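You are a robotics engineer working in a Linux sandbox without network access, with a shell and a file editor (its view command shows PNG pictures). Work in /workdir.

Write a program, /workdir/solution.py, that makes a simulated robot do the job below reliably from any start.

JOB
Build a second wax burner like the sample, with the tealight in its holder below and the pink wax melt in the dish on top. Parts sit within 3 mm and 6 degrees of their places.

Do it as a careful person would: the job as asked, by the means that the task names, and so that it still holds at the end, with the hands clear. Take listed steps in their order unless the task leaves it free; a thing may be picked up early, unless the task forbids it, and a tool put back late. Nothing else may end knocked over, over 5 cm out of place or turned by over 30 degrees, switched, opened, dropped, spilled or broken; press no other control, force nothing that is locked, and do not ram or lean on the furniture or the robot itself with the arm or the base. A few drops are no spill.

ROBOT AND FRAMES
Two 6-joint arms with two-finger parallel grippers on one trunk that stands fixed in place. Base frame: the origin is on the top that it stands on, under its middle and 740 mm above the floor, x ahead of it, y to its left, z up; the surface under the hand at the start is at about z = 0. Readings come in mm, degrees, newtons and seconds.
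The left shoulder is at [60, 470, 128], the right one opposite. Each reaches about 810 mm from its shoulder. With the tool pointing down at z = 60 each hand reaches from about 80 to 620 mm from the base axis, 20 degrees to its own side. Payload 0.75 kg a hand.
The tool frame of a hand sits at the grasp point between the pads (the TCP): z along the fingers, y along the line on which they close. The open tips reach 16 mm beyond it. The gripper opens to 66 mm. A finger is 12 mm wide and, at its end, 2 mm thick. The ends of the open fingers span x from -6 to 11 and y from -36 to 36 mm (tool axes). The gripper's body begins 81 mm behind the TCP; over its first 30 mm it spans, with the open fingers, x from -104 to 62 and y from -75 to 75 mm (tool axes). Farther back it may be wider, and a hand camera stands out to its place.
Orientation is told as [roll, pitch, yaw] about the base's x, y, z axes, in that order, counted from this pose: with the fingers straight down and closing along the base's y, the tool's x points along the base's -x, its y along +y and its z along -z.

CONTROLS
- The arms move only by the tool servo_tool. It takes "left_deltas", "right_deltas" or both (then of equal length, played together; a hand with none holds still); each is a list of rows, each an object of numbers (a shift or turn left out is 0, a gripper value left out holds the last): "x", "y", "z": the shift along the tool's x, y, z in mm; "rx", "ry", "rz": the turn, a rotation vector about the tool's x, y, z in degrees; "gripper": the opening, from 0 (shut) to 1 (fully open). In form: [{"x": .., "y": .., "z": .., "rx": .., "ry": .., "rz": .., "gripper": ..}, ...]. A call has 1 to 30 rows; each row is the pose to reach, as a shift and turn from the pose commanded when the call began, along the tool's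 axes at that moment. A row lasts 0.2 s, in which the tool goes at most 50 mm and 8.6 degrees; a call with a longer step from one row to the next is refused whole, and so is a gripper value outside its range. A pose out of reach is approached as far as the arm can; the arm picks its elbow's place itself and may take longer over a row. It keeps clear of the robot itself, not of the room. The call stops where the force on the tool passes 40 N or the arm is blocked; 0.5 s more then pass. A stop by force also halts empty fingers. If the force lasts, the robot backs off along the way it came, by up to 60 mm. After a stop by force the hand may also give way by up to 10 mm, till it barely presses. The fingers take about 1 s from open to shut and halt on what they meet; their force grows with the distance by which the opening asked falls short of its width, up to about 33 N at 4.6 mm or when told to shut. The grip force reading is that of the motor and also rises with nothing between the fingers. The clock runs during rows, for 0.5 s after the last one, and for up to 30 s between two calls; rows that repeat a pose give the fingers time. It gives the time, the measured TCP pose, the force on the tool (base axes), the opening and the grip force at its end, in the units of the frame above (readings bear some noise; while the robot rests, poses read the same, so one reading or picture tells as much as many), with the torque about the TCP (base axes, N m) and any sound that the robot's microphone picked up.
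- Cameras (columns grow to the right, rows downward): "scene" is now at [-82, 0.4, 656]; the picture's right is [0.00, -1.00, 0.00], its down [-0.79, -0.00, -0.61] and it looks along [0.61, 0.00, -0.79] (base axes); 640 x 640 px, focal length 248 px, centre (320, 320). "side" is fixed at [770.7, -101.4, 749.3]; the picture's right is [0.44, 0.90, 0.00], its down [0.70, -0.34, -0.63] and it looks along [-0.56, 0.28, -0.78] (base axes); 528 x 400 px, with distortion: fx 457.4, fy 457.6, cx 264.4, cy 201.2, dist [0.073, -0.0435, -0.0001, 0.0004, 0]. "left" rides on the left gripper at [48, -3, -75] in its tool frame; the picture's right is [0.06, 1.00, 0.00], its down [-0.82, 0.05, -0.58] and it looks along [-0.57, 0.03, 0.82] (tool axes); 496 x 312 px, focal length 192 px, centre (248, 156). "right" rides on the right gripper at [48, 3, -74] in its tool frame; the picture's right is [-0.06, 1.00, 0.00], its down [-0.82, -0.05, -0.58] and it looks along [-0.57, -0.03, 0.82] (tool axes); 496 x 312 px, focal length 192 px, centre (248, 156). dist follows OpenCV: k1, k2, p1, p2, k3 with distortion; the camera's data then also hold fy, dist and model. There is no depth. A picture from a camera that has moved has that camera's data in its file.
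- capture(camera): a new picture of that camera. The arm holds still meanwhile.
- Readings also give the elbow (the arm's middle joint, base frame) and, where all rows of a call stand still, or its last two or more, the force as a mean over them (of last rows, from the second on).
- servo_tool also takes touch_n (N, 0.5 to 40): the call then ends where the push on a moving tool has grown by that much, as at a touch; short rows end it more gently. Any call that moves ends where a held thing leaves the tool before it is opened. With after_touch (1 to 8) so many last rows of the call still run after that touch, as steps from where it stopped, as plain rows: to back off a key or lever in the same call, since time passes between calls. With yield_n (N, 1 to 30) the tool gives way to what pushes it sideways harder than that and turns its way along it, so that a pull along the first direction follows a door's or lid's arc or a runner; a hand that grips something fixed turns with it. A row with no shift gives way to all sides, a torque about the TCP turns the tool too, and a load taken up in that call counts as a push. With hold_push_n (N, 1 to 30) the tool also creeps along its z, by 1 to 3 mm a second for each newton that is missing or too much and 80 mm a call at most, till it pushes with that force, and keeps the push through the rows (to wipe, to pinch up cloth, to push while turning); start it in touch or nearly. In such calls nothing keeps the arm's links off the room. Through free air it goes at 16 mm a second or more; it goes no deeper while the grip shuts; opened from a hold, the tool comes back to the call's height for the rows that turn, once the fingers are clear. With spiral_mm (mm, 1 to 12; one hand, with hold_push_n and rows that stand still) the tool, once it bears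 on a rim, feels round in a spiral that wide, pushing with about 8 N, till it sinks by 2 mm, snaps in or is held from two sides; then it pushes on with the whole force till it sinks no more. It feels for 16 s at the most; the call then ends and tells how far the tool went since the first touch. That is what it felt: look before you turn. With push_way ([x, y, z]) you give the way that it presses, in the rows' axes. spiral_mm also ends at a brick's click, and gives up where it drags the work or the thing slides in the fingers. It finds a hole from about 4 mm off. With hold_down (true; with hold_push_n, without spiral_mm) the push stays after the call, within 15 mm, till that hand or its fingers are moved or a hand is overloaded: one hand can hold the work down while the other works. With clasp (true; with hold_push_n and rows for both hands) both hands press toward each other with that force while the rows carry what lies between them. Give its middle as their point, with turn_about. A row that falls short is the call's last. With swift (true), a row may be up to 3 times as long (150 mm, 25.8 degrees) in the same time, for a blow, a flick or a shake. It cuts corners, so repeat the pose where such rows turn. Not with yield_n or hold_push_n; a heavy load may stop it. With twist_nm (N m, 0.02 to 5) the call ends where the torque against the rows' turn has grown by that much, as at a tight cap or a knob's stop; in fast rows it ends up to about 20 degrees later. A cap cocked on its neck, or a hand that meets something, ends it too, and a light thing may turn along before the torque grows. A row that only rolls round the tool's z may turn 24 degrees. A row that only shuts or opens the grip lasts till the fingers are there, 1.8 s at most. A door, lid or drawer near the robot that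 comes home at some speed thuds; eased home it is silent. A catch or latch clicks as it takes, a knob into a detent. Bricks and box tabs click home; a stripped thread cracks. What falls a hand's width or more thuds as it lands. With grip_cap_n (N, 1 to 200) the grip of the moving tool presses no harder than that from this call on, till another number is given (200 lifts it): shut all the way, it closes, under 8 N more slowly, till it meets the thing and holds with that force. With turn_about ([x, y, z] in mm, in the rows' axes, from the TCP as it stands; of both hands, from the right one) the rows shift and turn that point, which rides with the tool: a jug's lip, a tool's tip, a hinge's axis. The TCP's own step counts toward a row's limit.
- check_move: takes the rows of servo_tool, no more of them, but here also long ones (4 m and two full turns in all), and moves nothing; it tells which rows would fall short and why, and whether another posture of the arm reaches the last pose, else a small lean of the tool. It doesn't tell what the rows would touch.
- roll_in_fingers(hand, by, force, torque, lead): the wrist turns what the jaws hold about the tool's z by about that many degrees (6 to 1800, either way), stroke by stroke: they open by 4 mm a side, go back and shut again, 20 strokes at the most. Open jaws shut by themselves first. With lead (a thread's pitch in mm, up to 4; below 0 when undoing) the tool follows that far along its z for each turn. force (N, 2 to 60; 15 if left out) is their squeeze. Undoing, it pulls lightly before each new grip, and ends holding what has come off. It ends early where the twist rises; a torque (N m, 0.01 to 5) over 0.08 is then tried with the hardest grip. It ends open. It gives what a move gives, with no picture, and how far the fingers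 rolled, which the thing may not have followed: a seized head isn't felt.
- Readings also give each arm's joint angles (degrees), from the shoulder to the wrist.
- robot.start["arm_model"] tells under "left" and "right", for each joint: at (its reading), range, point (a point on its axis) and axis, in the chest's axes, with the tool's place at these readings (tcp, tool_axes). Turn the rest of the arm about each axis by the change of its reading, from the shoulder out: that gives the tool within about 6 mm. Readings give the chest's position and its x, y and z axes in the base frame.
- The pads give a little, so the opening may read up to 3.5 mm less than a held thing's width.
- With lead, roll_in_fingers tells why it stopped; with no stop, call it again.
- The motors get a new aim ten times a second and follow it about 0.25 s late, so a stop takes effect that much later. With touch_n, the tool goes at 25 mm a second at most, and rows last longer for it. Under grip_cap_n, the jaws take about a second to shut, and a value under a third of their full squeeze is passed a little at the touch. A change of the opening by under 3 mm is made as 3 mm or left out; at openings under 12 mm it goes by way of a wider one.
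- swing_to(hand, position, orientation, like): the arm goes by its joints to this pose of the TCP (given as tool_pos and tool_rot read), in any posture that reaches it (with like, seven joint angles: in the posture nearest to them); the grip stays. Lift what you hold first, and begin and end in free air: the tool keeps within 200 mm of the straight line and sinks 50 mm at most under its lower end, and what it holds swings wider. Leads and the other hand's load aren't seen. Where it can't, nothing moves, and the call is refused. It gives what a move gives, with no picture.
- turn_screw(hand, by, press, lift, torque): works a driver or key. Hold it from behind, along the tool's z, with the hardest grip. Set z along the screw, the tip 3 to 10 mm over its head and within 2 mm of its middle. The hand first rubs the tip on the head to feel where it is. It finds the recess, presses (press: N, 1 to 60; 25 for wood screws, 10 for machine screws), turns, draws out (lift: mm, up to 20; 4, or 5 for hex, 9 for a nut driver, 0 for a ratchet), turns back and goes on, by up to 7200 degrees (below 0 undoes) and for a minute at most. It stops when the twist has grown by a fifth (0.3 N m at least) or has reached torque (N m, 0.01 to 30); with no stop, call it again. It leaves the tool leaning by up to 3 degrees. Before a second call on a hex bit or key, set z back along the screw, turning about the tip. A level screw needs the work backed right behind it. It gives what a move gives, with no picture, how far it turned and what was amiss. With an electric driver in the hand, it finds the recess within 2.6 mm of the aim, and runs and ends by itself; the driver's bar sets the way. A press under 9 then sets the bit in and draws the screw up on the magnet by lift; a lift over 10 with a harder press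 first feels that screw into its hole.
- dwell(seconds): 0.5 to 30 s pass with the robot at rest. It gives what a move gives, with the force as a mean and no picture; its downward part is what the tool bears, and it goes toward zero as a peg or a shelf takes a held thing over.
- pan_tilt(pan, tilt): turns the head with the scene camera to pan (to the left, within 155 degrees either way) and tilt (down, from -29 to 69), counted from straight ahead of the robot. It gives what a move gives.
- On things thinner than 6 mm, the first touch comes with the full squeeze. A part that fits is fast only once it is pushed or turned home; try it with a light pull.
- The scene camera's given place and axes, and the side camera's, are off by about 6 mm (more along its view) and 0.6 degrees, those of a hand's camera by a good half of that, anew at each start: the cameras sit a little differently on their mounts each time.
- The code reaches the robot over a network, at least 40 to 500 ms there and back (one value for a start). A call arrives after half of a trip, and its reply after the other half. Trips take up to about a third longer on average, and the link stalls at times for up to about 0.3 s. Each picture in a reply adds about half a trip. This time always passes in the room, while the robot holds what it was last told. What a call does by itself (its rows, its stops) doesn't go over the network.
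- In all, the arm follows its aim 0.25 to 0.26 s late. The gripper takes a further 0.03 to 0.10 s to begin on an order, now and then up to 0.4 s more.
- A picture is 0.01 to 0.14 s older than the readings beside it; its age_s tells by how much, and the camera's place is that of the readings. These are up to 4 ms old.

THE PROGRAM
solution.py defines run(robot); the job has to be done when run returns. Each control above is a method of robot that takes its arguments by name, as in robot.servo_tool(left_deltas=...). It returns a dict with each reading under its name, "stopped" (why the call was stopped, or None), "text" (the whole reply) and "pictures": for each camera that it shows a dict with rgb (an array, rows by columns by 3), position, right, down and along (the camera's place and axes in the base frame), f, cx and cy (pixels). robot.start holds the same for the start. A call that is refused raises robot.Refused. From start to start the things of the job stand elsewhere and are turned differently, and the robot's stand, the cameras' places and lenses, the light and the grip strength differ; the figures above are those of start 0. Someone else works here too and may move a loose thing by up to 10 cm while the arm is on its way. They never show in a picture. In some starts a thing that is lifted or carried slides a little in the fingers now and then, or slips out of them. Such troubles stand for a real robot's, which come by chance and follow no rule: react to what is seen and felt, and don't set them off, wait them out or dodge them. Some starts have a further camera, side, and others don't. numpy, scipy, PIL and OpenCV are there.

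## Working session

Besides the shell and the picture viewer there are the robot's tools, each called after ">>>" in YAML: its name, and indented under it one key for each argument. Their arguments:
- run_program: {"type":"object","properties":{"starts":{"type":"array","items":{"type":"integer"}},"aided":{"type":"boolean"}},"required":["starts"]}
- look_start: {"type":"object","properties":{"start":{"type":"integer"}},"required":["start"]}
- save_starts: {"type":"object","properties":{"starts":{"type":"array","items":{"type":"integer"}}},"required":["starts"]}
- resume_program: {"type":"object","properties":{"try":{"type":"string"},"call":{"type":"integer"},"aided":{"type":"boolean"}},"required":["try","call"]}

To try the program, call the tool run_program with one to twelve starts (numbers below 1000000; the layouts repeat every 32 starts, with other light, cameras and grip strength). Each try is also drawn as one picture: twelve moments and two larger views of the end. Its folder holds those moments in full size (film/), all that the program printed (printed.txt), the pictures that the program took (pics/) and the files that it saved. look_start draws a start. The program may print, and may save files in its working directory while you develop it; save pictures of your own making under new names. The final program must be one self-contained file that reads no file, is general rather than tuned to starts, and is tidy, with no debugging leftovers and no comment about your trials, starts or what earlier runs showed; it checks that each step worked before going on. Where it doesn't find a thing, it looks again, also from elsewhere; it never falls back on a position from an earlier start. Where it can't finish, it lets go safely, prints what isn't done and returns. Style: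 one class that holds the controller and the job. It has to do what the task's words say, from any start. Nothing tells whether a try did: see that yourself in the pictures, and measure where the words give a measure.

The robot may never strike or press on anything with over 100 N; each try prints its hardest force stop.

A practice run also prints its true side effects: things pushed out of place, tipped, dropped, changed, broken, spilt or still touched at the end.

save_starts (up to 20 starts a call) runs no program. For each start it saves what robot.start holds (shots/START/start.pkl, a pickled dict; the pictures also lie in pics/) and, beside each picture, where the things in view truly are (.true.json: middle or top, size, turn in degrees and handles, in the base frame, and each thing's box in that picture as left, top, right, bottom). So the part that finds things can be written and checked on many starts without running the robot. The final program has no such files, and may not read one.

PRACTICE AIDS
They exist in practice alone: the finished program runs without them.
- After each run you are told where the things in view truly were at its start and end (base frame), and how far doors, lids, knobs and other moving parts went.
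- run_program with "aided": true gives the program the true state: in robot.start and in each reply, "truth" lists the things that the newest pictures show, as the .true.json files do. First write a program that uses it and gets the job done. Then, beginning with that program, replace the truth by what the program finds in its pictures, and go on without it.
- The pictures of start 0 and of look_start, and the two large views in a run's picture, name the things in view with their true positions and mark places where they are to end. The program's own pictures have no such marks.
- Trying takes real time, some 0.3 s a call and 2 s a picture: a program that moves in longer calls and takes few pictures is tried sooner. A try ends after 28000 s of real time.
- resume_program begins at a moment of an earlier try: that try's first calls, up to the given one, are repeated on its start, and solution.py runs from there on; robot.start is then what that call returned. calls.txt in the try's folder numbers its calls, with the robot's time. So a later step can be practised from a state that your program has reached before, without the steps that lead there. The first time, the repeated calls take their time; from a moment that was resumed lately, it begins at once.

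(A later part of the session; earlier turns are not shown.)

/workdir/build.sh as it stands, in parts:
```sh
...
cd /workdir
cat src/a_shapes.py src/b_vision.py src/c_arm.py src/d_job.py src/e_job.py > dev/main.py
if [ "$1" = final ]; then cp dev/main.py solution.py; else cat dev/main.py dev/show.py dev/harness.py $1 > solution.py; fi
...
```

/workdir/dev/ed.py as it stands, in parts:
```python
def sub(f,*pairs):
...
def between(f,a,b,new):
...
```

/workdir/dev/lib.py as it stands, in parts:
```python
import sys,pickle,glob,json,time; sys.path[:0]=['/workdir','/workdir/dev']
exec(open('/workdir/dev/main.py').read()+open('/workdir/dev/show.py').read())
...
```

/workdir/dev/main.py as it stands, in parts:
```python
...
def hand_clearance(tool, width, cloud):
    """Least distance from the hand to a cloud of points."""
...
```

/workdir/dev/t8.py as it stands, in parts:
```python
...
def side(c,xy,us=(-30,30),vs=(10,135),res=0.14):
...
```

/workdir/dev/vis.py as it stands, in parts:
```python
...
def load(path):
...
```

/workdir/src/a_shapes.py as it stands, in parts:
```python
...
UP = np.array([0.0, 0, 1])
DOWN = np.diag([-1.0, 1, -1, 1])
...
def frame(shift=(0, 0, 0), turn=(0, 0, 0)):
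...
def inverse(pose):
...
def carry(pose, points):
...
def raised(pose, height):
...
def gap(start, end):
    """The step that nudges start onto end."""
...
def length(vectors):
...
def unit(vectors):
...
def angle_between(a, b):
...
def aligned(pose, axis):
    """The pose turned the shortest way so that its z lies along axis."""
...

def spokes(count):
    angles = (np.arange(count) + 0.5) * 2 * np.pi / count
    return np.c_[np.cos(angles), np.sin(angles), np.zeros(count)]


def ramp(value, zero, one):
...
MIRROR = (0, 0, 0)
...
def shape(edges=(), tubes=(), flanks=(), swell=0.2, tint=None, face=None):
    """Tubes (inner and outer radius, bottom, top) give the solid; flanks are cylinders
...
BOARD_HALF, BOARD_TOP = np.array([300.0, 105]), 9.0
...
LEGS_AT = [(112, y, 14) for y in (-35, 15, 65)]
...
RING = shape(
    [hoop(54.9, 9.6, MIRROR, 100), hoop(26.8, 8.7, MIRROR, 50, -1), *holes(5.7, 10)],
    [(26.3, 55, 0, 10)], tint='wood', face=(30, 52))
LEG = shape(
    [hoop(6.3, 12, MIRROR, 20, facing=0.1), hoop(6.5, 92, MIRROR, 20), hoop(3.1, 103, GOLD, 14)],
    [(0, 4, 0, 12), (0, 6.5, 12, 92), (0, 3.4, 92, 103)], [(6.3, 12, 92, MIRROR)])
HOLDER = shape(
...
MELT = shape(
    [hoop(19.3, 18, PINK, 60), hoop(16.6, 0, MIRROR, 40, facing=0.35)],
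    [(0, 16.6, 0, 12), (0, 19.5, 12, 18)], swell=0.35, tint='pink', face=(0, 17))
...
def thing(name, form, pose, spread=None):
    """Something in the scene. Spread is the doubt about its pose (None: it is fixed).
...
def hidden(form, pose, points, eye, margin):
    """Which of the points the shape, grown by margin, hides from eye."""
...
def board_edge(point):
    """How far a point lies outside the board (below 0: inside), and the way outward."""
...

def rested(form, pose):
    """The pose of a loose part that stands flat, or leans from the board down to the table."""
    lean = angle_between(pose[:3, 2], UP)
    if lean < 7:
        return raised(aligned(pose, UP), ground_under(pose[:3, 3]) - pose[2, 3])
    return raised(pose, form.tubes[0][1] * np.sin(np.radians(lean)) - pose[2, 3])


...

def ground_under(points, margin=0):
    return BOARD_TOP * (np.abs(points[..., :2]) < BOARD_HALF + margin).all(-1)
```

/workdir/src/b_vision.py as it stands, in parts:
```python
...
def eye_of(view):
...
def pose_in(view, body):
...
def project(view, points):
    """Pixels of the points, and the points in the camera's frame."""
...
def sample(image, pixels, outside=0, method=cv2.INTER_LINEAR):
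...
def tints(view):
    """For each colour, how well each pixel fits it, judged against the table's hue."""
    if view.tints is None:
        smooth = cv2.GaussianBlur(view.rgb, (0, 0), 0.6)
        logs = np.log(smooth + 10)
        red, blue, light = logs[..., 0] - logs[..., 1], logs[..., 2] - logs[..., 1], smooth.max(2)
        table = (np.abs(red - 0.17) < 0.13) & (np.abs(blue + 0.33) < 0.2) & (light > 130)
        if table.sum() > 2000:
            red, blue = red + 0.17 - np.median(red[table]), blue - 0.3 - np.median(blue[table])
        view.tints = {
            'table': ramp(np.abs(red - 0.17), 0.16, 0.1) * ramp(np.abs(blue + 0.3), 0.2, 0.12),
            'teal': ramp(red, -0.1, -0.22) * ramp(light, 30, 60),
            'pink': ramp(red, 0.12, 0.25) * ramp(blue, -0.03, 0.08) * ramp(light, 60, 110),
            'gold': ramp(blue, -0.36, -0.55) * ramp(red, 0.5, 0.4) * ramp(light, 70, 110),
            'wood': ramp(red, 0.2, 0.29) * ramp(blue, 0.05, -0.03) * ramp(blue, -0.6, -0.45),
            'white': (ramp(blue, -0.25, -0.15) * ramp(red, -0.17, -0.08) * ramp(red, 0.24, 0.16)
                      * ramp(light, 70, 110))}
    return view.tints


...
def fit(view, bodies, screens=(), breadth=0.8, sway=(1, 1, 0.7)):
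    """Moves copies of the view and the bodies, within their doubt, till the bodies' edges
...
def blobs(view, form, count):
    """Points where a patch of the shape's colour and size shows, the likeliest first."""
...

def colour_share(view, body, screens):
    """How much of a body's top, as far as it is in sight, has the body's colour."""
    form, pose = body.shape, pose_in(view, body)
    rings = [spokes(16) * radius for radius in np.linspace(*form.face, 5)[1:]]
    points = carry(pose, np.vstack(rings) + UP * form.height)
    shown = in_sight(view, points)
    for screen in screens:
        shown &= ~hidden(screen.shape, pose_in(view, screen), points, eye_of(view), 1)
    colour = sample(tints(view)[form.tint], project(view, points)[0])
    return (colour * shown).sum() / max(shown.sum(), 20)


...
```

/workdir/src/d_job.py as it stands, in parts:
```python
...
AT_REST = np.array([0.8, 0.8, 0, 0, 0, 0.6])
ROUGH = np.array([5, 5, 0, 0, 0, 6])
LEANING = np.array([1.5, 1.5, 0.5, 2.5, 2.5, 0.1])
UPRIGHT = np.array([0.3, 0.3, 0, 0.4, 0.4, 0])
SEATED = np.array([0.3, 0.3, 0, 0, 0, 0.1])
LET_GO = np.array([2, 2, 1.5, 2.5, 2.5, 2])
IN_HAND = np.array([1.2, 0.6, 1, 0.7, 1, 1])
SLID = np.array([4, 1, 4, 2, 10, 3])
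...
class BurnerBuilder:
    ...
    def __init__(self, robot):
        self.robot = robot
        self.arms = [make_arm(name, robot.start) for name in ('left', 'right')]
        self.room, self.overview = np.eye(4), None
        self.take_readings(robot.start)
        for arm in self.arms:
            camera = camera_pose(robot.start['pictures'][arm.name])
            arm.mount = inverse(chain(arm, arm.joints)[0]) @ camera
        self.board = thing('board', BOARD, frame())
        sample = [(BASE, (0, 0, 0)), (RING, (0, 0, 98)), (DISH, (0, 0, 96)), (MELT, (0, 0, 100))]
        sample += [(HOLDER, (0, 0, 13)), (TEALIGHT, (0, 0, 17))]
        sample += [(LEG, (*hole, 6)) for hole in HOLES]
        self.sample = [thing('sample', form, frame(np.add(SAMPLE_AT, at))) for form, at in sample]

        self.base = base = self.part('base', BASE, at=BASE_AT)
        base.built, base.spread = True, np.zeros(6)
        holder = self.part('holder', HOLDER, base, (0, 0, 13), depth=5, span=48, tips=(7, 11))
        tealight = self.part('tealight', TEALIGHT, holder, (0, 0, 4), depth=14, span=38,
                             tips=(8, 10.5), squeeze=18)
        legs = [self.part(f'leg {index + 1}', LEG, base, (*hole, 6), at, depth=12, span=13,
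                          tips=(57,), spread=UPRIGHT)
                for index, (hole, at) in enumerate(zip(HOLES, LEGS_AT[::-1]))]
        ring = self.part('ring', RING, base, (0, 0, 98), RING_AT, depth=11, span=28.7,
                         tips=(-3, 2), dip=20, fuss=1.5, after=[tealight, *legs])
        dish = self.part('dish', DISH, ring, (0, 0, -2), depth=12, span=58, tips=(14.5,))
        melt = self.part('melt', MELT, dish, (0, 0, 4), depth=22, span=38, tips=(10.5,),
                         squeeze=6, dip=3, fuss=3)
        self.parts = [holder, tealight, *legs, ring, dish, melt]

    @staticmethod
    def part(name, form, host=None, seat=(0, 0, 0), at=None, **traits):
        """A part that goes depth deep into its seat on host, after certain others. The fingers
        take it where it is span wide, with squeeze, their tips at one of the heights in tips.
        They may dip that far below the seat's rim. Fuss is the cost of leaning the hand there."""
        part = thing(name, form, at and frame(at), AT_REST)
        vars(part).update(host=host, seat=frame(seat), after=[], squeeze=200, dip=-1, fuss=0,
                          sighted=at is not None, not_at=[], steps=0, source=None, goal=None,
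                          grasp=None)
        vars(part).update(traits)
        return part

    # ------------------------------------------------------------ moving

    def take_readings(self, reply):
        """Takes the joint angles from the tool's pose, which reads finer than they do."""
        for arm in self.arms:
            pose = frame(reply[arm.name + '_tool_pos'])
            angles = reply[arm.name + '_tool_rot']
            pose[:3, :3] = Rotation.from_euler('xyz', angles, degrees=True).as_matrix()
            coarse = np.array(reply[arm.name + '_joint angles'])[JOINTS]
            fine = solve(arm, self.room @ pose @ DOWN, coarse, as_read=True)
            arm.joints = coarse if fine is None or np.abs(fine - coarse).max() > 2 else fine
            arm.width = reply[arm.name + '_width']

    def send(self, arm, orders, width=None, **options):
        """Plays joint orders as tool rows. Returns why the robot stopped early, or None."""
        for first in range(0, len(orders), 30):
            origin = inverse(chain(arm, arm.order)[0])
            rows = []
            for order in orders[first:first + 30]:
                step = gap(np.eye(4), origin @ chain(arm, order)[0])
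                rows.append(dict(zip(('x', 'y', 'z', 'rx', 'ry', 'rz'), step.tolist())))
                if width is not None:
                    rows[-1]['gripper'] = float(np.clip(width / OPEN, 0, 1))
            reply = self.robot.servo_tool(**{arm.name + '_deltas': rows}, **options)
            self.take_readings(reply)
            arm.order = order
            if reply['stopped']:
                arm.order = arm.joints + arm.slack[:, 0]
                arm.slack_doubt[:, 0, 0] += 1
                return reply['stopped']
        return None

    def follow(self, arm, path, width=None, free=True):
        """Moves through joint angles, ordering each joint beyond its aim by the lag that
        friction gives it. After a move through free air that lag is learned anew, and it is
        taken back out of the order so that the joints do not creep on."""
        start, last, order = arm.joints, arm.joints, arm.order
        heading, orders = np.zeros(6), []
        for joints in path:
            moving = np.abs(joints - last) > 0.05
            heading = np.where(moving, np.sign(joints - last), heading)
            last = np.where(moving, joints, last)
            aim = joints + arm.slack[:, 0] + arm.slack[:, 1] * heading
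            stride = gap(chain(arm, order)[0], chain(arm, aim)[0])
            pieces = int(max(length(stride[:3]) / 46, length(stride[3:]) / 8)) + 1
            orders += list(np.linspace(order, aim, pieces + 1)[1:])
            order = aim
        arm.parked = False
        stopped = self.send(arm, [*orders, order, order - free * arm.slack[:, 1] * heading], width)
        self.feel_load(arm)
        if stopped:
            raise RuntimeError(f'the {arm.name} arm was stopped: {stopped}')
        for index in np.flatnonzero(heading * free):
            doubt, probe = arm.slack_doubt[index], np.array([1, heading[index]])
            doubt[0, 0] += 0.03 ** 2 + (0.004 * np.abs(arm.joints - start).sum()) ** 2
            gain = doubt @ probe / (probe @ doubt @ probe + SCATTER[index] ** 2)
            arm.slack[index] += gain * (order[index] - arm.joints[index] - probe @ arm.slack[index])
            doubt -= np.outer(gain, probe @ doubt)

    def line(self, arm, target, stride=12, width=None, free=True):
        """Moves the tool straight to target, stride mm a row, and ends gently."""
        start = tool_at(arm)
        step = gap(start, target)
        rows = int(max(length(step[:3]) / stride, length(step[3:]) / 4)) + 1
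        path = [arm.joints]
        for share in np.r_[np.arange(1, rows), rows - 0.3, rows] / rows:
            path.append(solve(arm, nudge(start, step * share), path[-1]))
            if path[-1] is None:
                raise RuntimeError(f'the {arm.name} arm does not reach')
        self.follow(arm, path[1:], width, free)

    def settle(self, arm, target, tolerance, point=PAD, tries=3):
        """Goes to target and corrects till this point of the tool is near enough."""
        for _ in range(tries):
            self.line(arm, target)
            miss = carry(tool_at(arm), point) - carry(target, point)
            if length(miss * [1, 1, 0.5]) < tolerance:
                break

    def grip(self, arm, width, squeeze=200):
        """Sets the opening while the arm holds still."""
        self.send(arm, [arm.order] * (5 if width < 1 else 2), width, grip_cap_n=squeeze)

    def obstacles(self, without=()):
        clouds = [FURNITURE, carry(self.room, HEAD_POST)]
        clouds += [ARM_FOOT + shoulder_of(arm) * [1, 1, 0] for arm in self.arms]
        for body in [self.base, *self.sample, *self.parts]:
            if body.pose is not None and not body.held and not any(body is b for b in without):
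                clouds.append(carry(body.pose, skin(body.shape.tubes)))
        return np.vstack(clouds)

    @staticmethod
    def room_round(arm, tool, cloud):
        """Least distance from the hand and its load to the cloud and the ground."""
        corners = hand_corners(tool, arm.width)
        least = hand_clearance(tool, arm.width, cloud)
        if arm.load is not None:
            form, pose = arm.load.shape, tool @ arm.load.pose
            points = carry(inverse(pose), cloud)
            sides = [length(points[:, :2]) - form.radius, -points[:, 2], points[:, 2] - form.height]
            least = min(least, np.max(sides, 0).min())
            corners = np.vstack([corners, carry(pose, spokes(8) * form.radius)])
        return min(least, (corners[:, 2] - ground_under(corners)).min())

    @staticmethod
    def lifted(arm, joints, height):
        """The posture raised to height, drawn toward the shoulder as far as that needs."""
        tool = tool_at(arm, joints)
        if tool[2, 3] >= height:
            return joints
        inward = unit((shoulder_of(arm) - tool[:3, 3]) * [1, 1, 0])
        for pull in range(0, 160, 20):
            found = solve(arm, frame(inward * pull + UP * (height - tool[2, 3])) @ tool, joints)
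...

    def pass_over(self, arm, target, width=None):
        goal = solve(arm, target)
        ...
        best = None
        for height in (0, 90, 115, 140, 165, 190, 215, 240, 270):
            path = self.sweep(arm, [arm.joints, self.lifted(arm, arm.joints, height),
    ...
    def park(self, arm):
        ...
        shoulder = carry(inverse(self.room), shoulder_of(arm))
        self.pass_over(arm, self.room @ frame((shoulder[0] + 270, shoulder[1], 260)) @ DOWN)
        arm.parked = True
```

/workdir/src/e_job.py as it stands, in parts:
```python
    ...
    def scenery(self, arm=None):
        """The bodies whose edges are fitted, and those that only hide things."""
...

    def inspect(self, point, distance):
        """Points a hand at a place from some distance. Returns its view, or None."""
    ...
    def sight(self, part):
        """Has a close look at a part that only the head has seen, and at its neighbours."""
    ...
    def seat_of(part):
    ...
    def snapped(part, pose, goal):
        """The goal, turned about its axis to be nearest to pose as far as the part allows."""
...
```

View /workdir/pics/z.png

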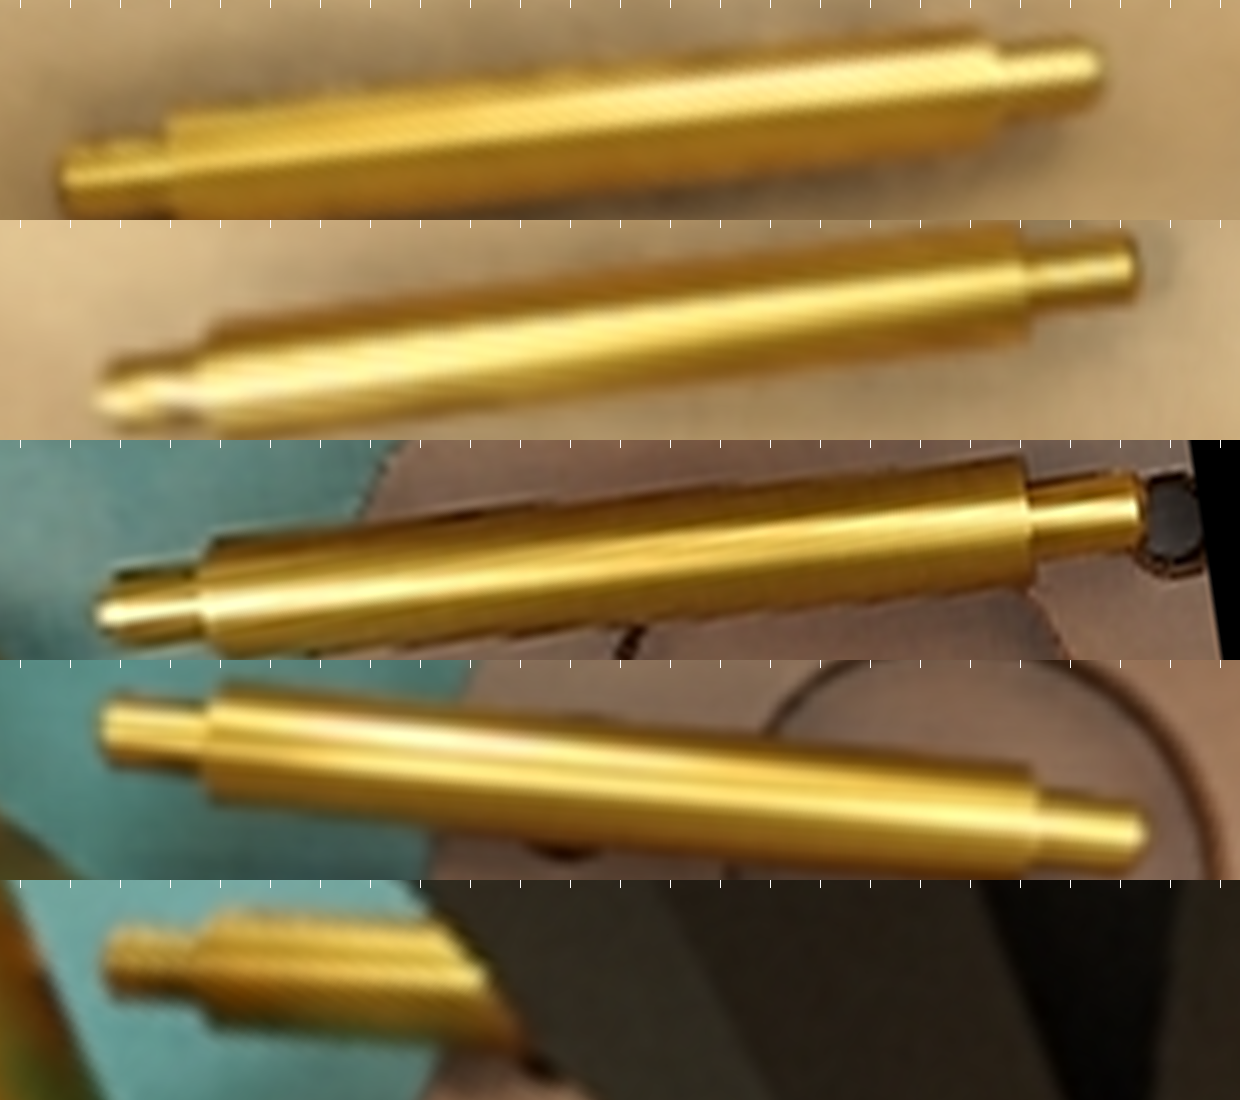

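```bash
cd /workdir && cat > /tmp/e2.py <<'E'
import sys; sys.path.insert(0,'/workdir/dev')
from ed import *
# ---- shapes
sub('src/a_shapes.py',
"""    [(0, 4, 0, 12), (0, 6.5, 12, 92), (0, 3.4, 92, 103)], [(6.3, 12, 92, MIRROR)])""",
"""    [(0, 3.7, 0, 12), (0, 6.5, 12, 92), (0, 3.4, 92, 103)],
    [(6.3, 12, 92, MIRROR), (3.7, 93, 102, MIRROR)], tint='brass')""",
"""def spokes(count):""","""def tipped(tilt, bearing):
    \"\"\"A pose whose z is tilted toward a bearing while its y stays level.\"\"\"
    return frame(turn=(0, 0, bearing)) @ frame(turn=(0, tilt, 0))


def tilt_of(pose):
    return angle_between(pose[:3, 2], UP)


def spokes(count):""")
between('src/a_shapes.py','def rested(form, pose):','def ground_under','''def middle_of(form, pose):
    return carry(pose, UP * form.height / 2)


def rested(form, pose):
    """The pose of a loose part that stands flat, lies on its side, or leans from the board
    down to the table."""
    tilt, ground = tilt_of(pose), ground_under(middle_of(form, pose))
    if tilt < 7:
        return raised(aligned(pose, UP), ground - pose[2, 3])
    if abs(tilt - 90) < 3:
        return raised(aligned(pose, pose[:3, 2] * [1, 1, 0]), ground + form.radius - pose[2, 3])
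    return raised(pose, form.tubes[0][1] * np.sin(np.radians(tilt)) - pose[2, 3])


def misfit(form, pose):
    """By how much a part at rest in this pose would miss the board's edge or cut into it."""
    beyond, foot = board_edge(pose[:3, 3])[0], form.tubes[0][1]
    if tilt_of(pose) > 7:
        return abs(pose[2, 3] + beyond * np.tan(np.radians(tilt_of(pose))) - BOARD_TOP)
    return max(beyond if pose[2, 3] > BOARD_TOP / 2 else foot - beyond, 0)


def clearance(form, pose, cloud):
    """Least distance from a shape to a cloud of points and to the ground."""
    points = carry(inverse(pose), cloud)
    radial, height, least = length(points[:, :2]), points[:, 2], 99
    for inner, outer, bottom, top in form.tubes:
        sides = [radial - outer, inner - radial if inner else -radial - 99, bottom - height, height - top]
        rims = carry(pose, np.vstack([spokes(18) * outer + UP * end for end in (bottom, top)]))
        least = min(least, np.max(sides, 0).min(initial=99), (rims[:, 2] - ground_under(rims)).min())
    return least


def come_to_rest(form, turn, eye, point, cloud):
    """The pose, turned so, with its middle as far along the ray through point as it can be
    while it sinks from above without cutting into anything."""
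    way = (point - eye) / (eye[2] - point[2])
    cloud = cloud[length(np.cross(cloud - eye, unit(way))) < form.radius + form.height / 2 + 10]
    sunk = max(eye[2] - 190, 45)
    while True:
        pose = frame(eye + way * sunk) @ turn @ frame(-UP * form.height / 2)
        room = clearance(form, pose, cloud)
        if room < 0.4:
            return pose
        sunk += room / length(way)


''')
# ---- vision
sub('src/b_vision.py',
"""            'wood': ramp(""","""            'brass': ramp(blue, -0.5, -0.8) * ramp(light, 35, 60),
            'wood': ramp(""",
"""def colour_share(view, body, screens):
    \"\"\"How much of a body's top, as far as it is in sight, has the body's colour.\"\"\"
    form, pose = body.shape, pose_in(view, body)
    rings = [spokes(16) * radius for radius in np.linspace(*form.face, 5)[1:]]
    points = carry(pose, np.vstack(rings) + UP * form.height)
""","""def rods(view, known):
    \"\"\"Points and turns of a leg that would explain the brass which known bodies do not:
    the likeliest for each tilt, for each of a few patches.\"\"\"
    eye, brass = eye_of(view), tints(view)['brass'] * (view.masked == 0)
    rows, columns = np.nonzero(brass > 0.1)
    rays = np.c_[(np.c_[columns, rows] - view.centre) / view.f, np.ones(len(rows))]
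    rays = rays @ (view.tool @ view.mount)[:3, :3].T
    feet = eye + rays * eye[2] / np.maximum(-rays[:, 2:], 0.05)
    free = (np.abs(feet[:, :2]) < 2 * BOARD_HALF + [0, 300]).all(1)
    for body in known:
        if body.shape.tint in ('brass', 'gold'):
            free &= ~hidden(body.shape, pose_in(view, body), feet, eye, 0.012 * eye[2])
    brass[rows[~free], columns[~free]] = 0
    for _ in range(3):
        left = np.flatnonzero(brass[rows, columns] > 0.25)
        if len(left) < 8:
            return
        left, bests = left[::len(left) // 400 + 1], []
        for tilt in (0, 45, 65, 78, 90, 102, 115, 135):
            turns = np.array([tipped(tilt, bearing) for bearing in range(0, 180 if tilt else 1, 5)])
            height = 20 + 50 * abs(turns[0, 2, 2])
            middles = eye + (feet[left] - eye) * (1 - height / eye[2])
            marks = turns[:, None, :3, 2] * np.array([*range(-40, 41, 10), -66, 66])[:, None]
            pixels = project(view, middles[:, None, None] + marks)[0]
            response = sample(brass, pixels) @ np.r_[np.ones(9), -1, -1]
            spot, turn = np.unravel_index(response.argmax(), response.shape)
            bests.append((response[spot, turn], pixels[spot, turn, [0, 8]]))
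            if response[spot, turn] > 3:
                yield middles[spot], turns[turn]
        ends = max(bests, key=lambda best: best[0])[1].astype(int).tolist()
        cv2.line(brass, *ends, 0.0, int(20 * view.f / eye[2]))


def colour_share(view, body, screens):
    \"\"\"How much of a body's top, or of a leg's shaft, has the body's colour where in sight.\"\"\"
    form, pose = body.shape, pose_in(view, body)
    if form is LEG:
        marks = np.outer(np.arange(14, 92, 2), UP)
    else:
        marks = np.vstack([spokes(16) * r + UP * form.height for r in np.linspace(*form.face, 5)[1:]])
    points = carry(pose, marks)
""")
# ---- job
sub('src/d_job.py',
"SEATED = np.array([0.3, 0.3, 0, 0, 0, 0.1])\n","SEATED = np.array([0.3, 0.3, 0, 0, 0, 0.1])\nIN_SEAT = np.array([1.2, 1.2, 0.3, 0.3, 0.3, 1])\n",
"""        base.built, base.spread = True, np.zeros(6)
""","""        base.built, base.spread = True, np.zeros(6)
""",
"""tips=(57,), spread=UPRIGHT)""","""tips=(57, 78), spread=UPRIGHT)""",
"grasp=None)","grasp=None, hold=None, failed=[])",
"""        least = hand_clearance(tool, arm.width, cloud)
        if arm.load is not None:
            form, pose = arm.load.shape, tool @ arm.load.pose
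            points = carry(inverse(pose), cloud)
            sides = [length(points[:, :2]) - form.radius, -points[:, 2], points[:, 2] - form.height]
            least = min(least, np.max(sides, 0).min())
            corners = np.vstack([corners, carry(pose, spokes(8) * form.radius)])
        return min(least, (corners[:, 2] - ground_under(corners)).min())
""","""        least = hand_clearance(tool, arm.width, cloud)
        if arm.load is not None:
            least = min(least, clearance(arm.load.shape, tool @ arm.load.pose, cloud))
        return min(least, (corners[:, 2] - ground_under(corners)).min())
""",
"""    def pass_over(self, arm, target, width=None):""","""    def pass_over(self, arm, target, width=None, lowest=0):""",
"""        for height in (0, 90, 115, 140, 165, 190, 215, 240, 270):""","""        for height in np.unique(np.maximum([0, 90, 115, 140, 165, 190, 215, 240, 270], lowest)):""",
"""        self.pass_over(arm, self.room @ frame((shoulder[0] + 270, shoulder[1], 260)) @ DOWN)
""","""        aside = self.room @ frame((shoulder[0] + 270, shoulder[1], 260)) @ DOWN
        self.pass_over(arm, aside, lowest=190)
""")
between('src/e_job.py','    @staticmethod\n    def shows(','    def inspect(','''    @staticmethod
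    def shows(bodies, share=0.55):
        """Whether the last picture showed these bodies where they are thought to be."""
        seen = sum(body.seen for body in bodies)
        return seen >= 20 and sum(body.seen * body.match for body in bodies) > share * seen

    # Each of the next three yields poses to try for a part, with their doubt and a bias.

    def likely_poses(self, view, part):
        """In its seat, where it was, or, for a leg, in any empty hole."""
        if view.width is None:
            return
        if part.host is not None and part.host.built:
            yield self.seat_of(part), IN_SEAT * (2 if part.shape is MELT else 1), 0.04
            yield self.seat_of(part), LET_GO, -0.02
        if part.pose is not None and part.sighted:
            yield part.pose, LET_GO, -0.03
        if part.shape is LEG:
            legs = [leg for leg in self.parts if leg.shape is LEG]
            taken = [leg.pose for leg in legs if leg is not part and leg.pose is not None]
            for hole in (*map(frame, LEGS_AT), *map(self.seat_of, legs)):
                if all(length((hole - pose)[:3, 3]) > 10 for pose in taken):
                    yield hole, IN_SEAT, 0

    def resting_poses(self, view, part):
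        """Flat on the table or the board, or leaning over the board's edge."""
        eye, form = eye_of(view), part.shape
        foot = form.tubes[0][1]
        for point, turn in product(self.patches(view, part), range(0, 120, 30 if form.radius > 50 else 120)):
            def on_ray(height):
                return eye + (point - eye) * (height - eye[2]) / (point[2] - eye[2])

            beyond, outward = board_edge(point)
            for level in [0] * int(beyond > foot - 12) + [BOARD_TOP] * int(beyond < 10):
                yield frame(on_ray(level + form.height) - UP * form.height, UP * turn), ROUGH, 0
            if -12 < beyond < foot + 10 and view.width is not None:
                for lean in np.radians([13, 21, 29]):
                    axis = UP * np.cos(lean) + outward * np.sin(lean)
                    top = on_ray(foot * np.sin(lean) + form.height * axis[2])
                    pose = aligned(frame(top - axis * form.height, UP * turn), axis)
                    yield pose, ROUGH + LEANING, -0.01

    def fallen_poses(self, view, part):
        """On top of other things, tilted, or on its side."""
        form, eye, cloud = part.shape, eye_of(view), self.obstacles([part])
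        if form is LEG:
            ways = [way for way in rods(view, self.others(part)) if self.unchecked(view, part, way[0])]
        else:
            tilts = (15, 35) if form is RING else (20, 40, 65, 90)
            turns = [frame(), *(tipped(*way) for way in product(tilts, range(0, 360, 45)))]
            spins = [frame(turn=UP * spin) for spin in range(0, 120, 40 if form is RING else 120)]
            points = self.patches(view, part)[:3] if view.width is not None and part.host else []
            ways = [(point, turn @ spin) for point, turn, spin in product(points, turns, spins)]
        for point, turn in ways:
            level = tilt_of(turn) < 1 or form is LEG and abs(tilt_of(turn) - 90) < 1
            spread = ROUGH + (IN_SEAT if level else 2 * LET_GO)
            yield come_to_rest(form, turn, eye, point, cloud), spread, -0.02 if level else -0.06

    def patches(self, view, part):
        points = [] if part.shape is LEG else blobs(view, part.shape, 5)
        return [point for point in points if self.unchecked(view, part, point)]

    @staticmethod
    def unchecked(view, part, point):
        """Whether a place may hold the part: the head does not offer one that a hand found empty."""
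        return view.width is not None or all(length((point - spot)[:2]) > 25 for spot in part.not_at)

    def others(self, part):
        """The bodies that may hide a part or be mistaken for it."""
        return [body for body in sum(self.scenery(), [])
                if body is not part and not (part is self.base and body.built)]

    def search(self, view, part, thorough=True):
        """Looks for a part anywhere in a view. Returns whether it was found."""
        others, near = self.others(part), view.width is not None
        best, best_score = None, 0.65 if near else 0.5
        steady = copy(view)
        steady.doubt = np.zeros((6, 6))
        for poses in (self.likely_poses, self.resting_poses, self.fallen_poses)[:2 + thorough]:
            for pose, spread, score in poses(view, part):
                found = fit(steady, [thing(part.name, part.shape, pose, spread)], others)[1][0]
                grounded = poses == self.resting_poses
                if any(self.overlap(found, other) for other in (others if grounded else self.sample)):
                    continue
                if grounded and (tilt_of(found.pose) > 7) == (spread is ROUGH):
                    continue
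                score += (0.65 * found.match * min(1, found.seen / (0.55 * len(part.shape.edges)))
                          + 0.35 * colour_share(view, found, others)
                          - 0.03 * near * grounded * misfit(part.shape, found.pose))
                if score > best_score:
                    best, best_score = found, score
            if best_score > 0.85:
                break
        if best is not None:
            part.pose, part.sighted, part.match, part.seen = best.pose, near, best.match, best.seen
            self.classify(part)
        return best is not None

    @staticmethod
    def overlap(body, other):
        """Whether a body lies within the outline of another one that stands on the ground."""
        apart = length((body.pose - other.pose)[:2, 3])
        return other.shape.radius > 0 and apart < body.shape.radius + other.shape.radius - 8

    def classify(self, part):
        """Notes whether a part is in its seat, on the ground, or on something else."""
        form = part.shape
        if part is self.base:
            part.pose = rested(form, self.snapped(part, part.source, part.pose))
            for other in self.parts:
                if other.built:
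                    other.pose, other.sighted = self.seat_of(other), True
            return
        miss = gap(self.snapped(part, part.pose, self.seat_of(part)), part.pose)
        part.built = (part.host.built and length(miss[:2]) < (8 if form is MELT else 2.5)
                      and abs(miss[2]) < max(2.5, 0.35 * part.depth) and length(miss[3:]) < 5)
        resting = rested(form, part.pose)
        level = tilt_of(resting) < 1 or abs(tilt_of(resting) - 90) < 1
        if part.built:
            part.pose = raised(aligned(part.pose, UP), -miss[2])
            part.spread = UPRIGHT if form is LEG else SEATED
        elif abs((resting - part.pose)[2, 3]) < 3.5 and (level or misfit(form, resting) < 8):
            part.pose, part.spread = resting, AT_REST if level else LEANING
        else:
            part.spread = IN_SEAT if tilt_of(part.pose) < 1.5 else LET_GO

    def lose(self, part):
        part.source, part.pose, part.sighted = part.pose, None, False
        if part is self.base:
            for other in self.parts:
                if other.built:
                    other.pose = None
        else:
            part.built = False

    def confirm(self, view, part, enough=0.7):
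        """Makes sure that a part is where it was thought to be, else finds it in the view."""
        if part.sighted and self.shows([part], enough) or self.search(view, part):
            return
        if not part.sighted:
            part.not_at.append(middle_of(part.shape, part.pose))
        self.lose(part)
        raise RuntimeError(f'the {part.name} is not where it was')

    def audit(self, view):
        """Finds anew what was built in but does not show in its place."""
        if self.base.seen > 60 and not self.shows([self.base, *self.built()], 0.4):
            self.lose(self.base)
            if not self.search(view, self.base):
                raise RuntimeError('the base is not where it was')
        for part in self.built():
            if part.seen > 60 and part.match < 0.35:
                self.confirm(view, part)

    def built(self):
        return [part for part in self.parts if part.built]

''')
E
python3 /tmp/e2.py && grep -n "def inspect" src/e_job.py
```

```text
244:    def inspect(self, point, distance):
```

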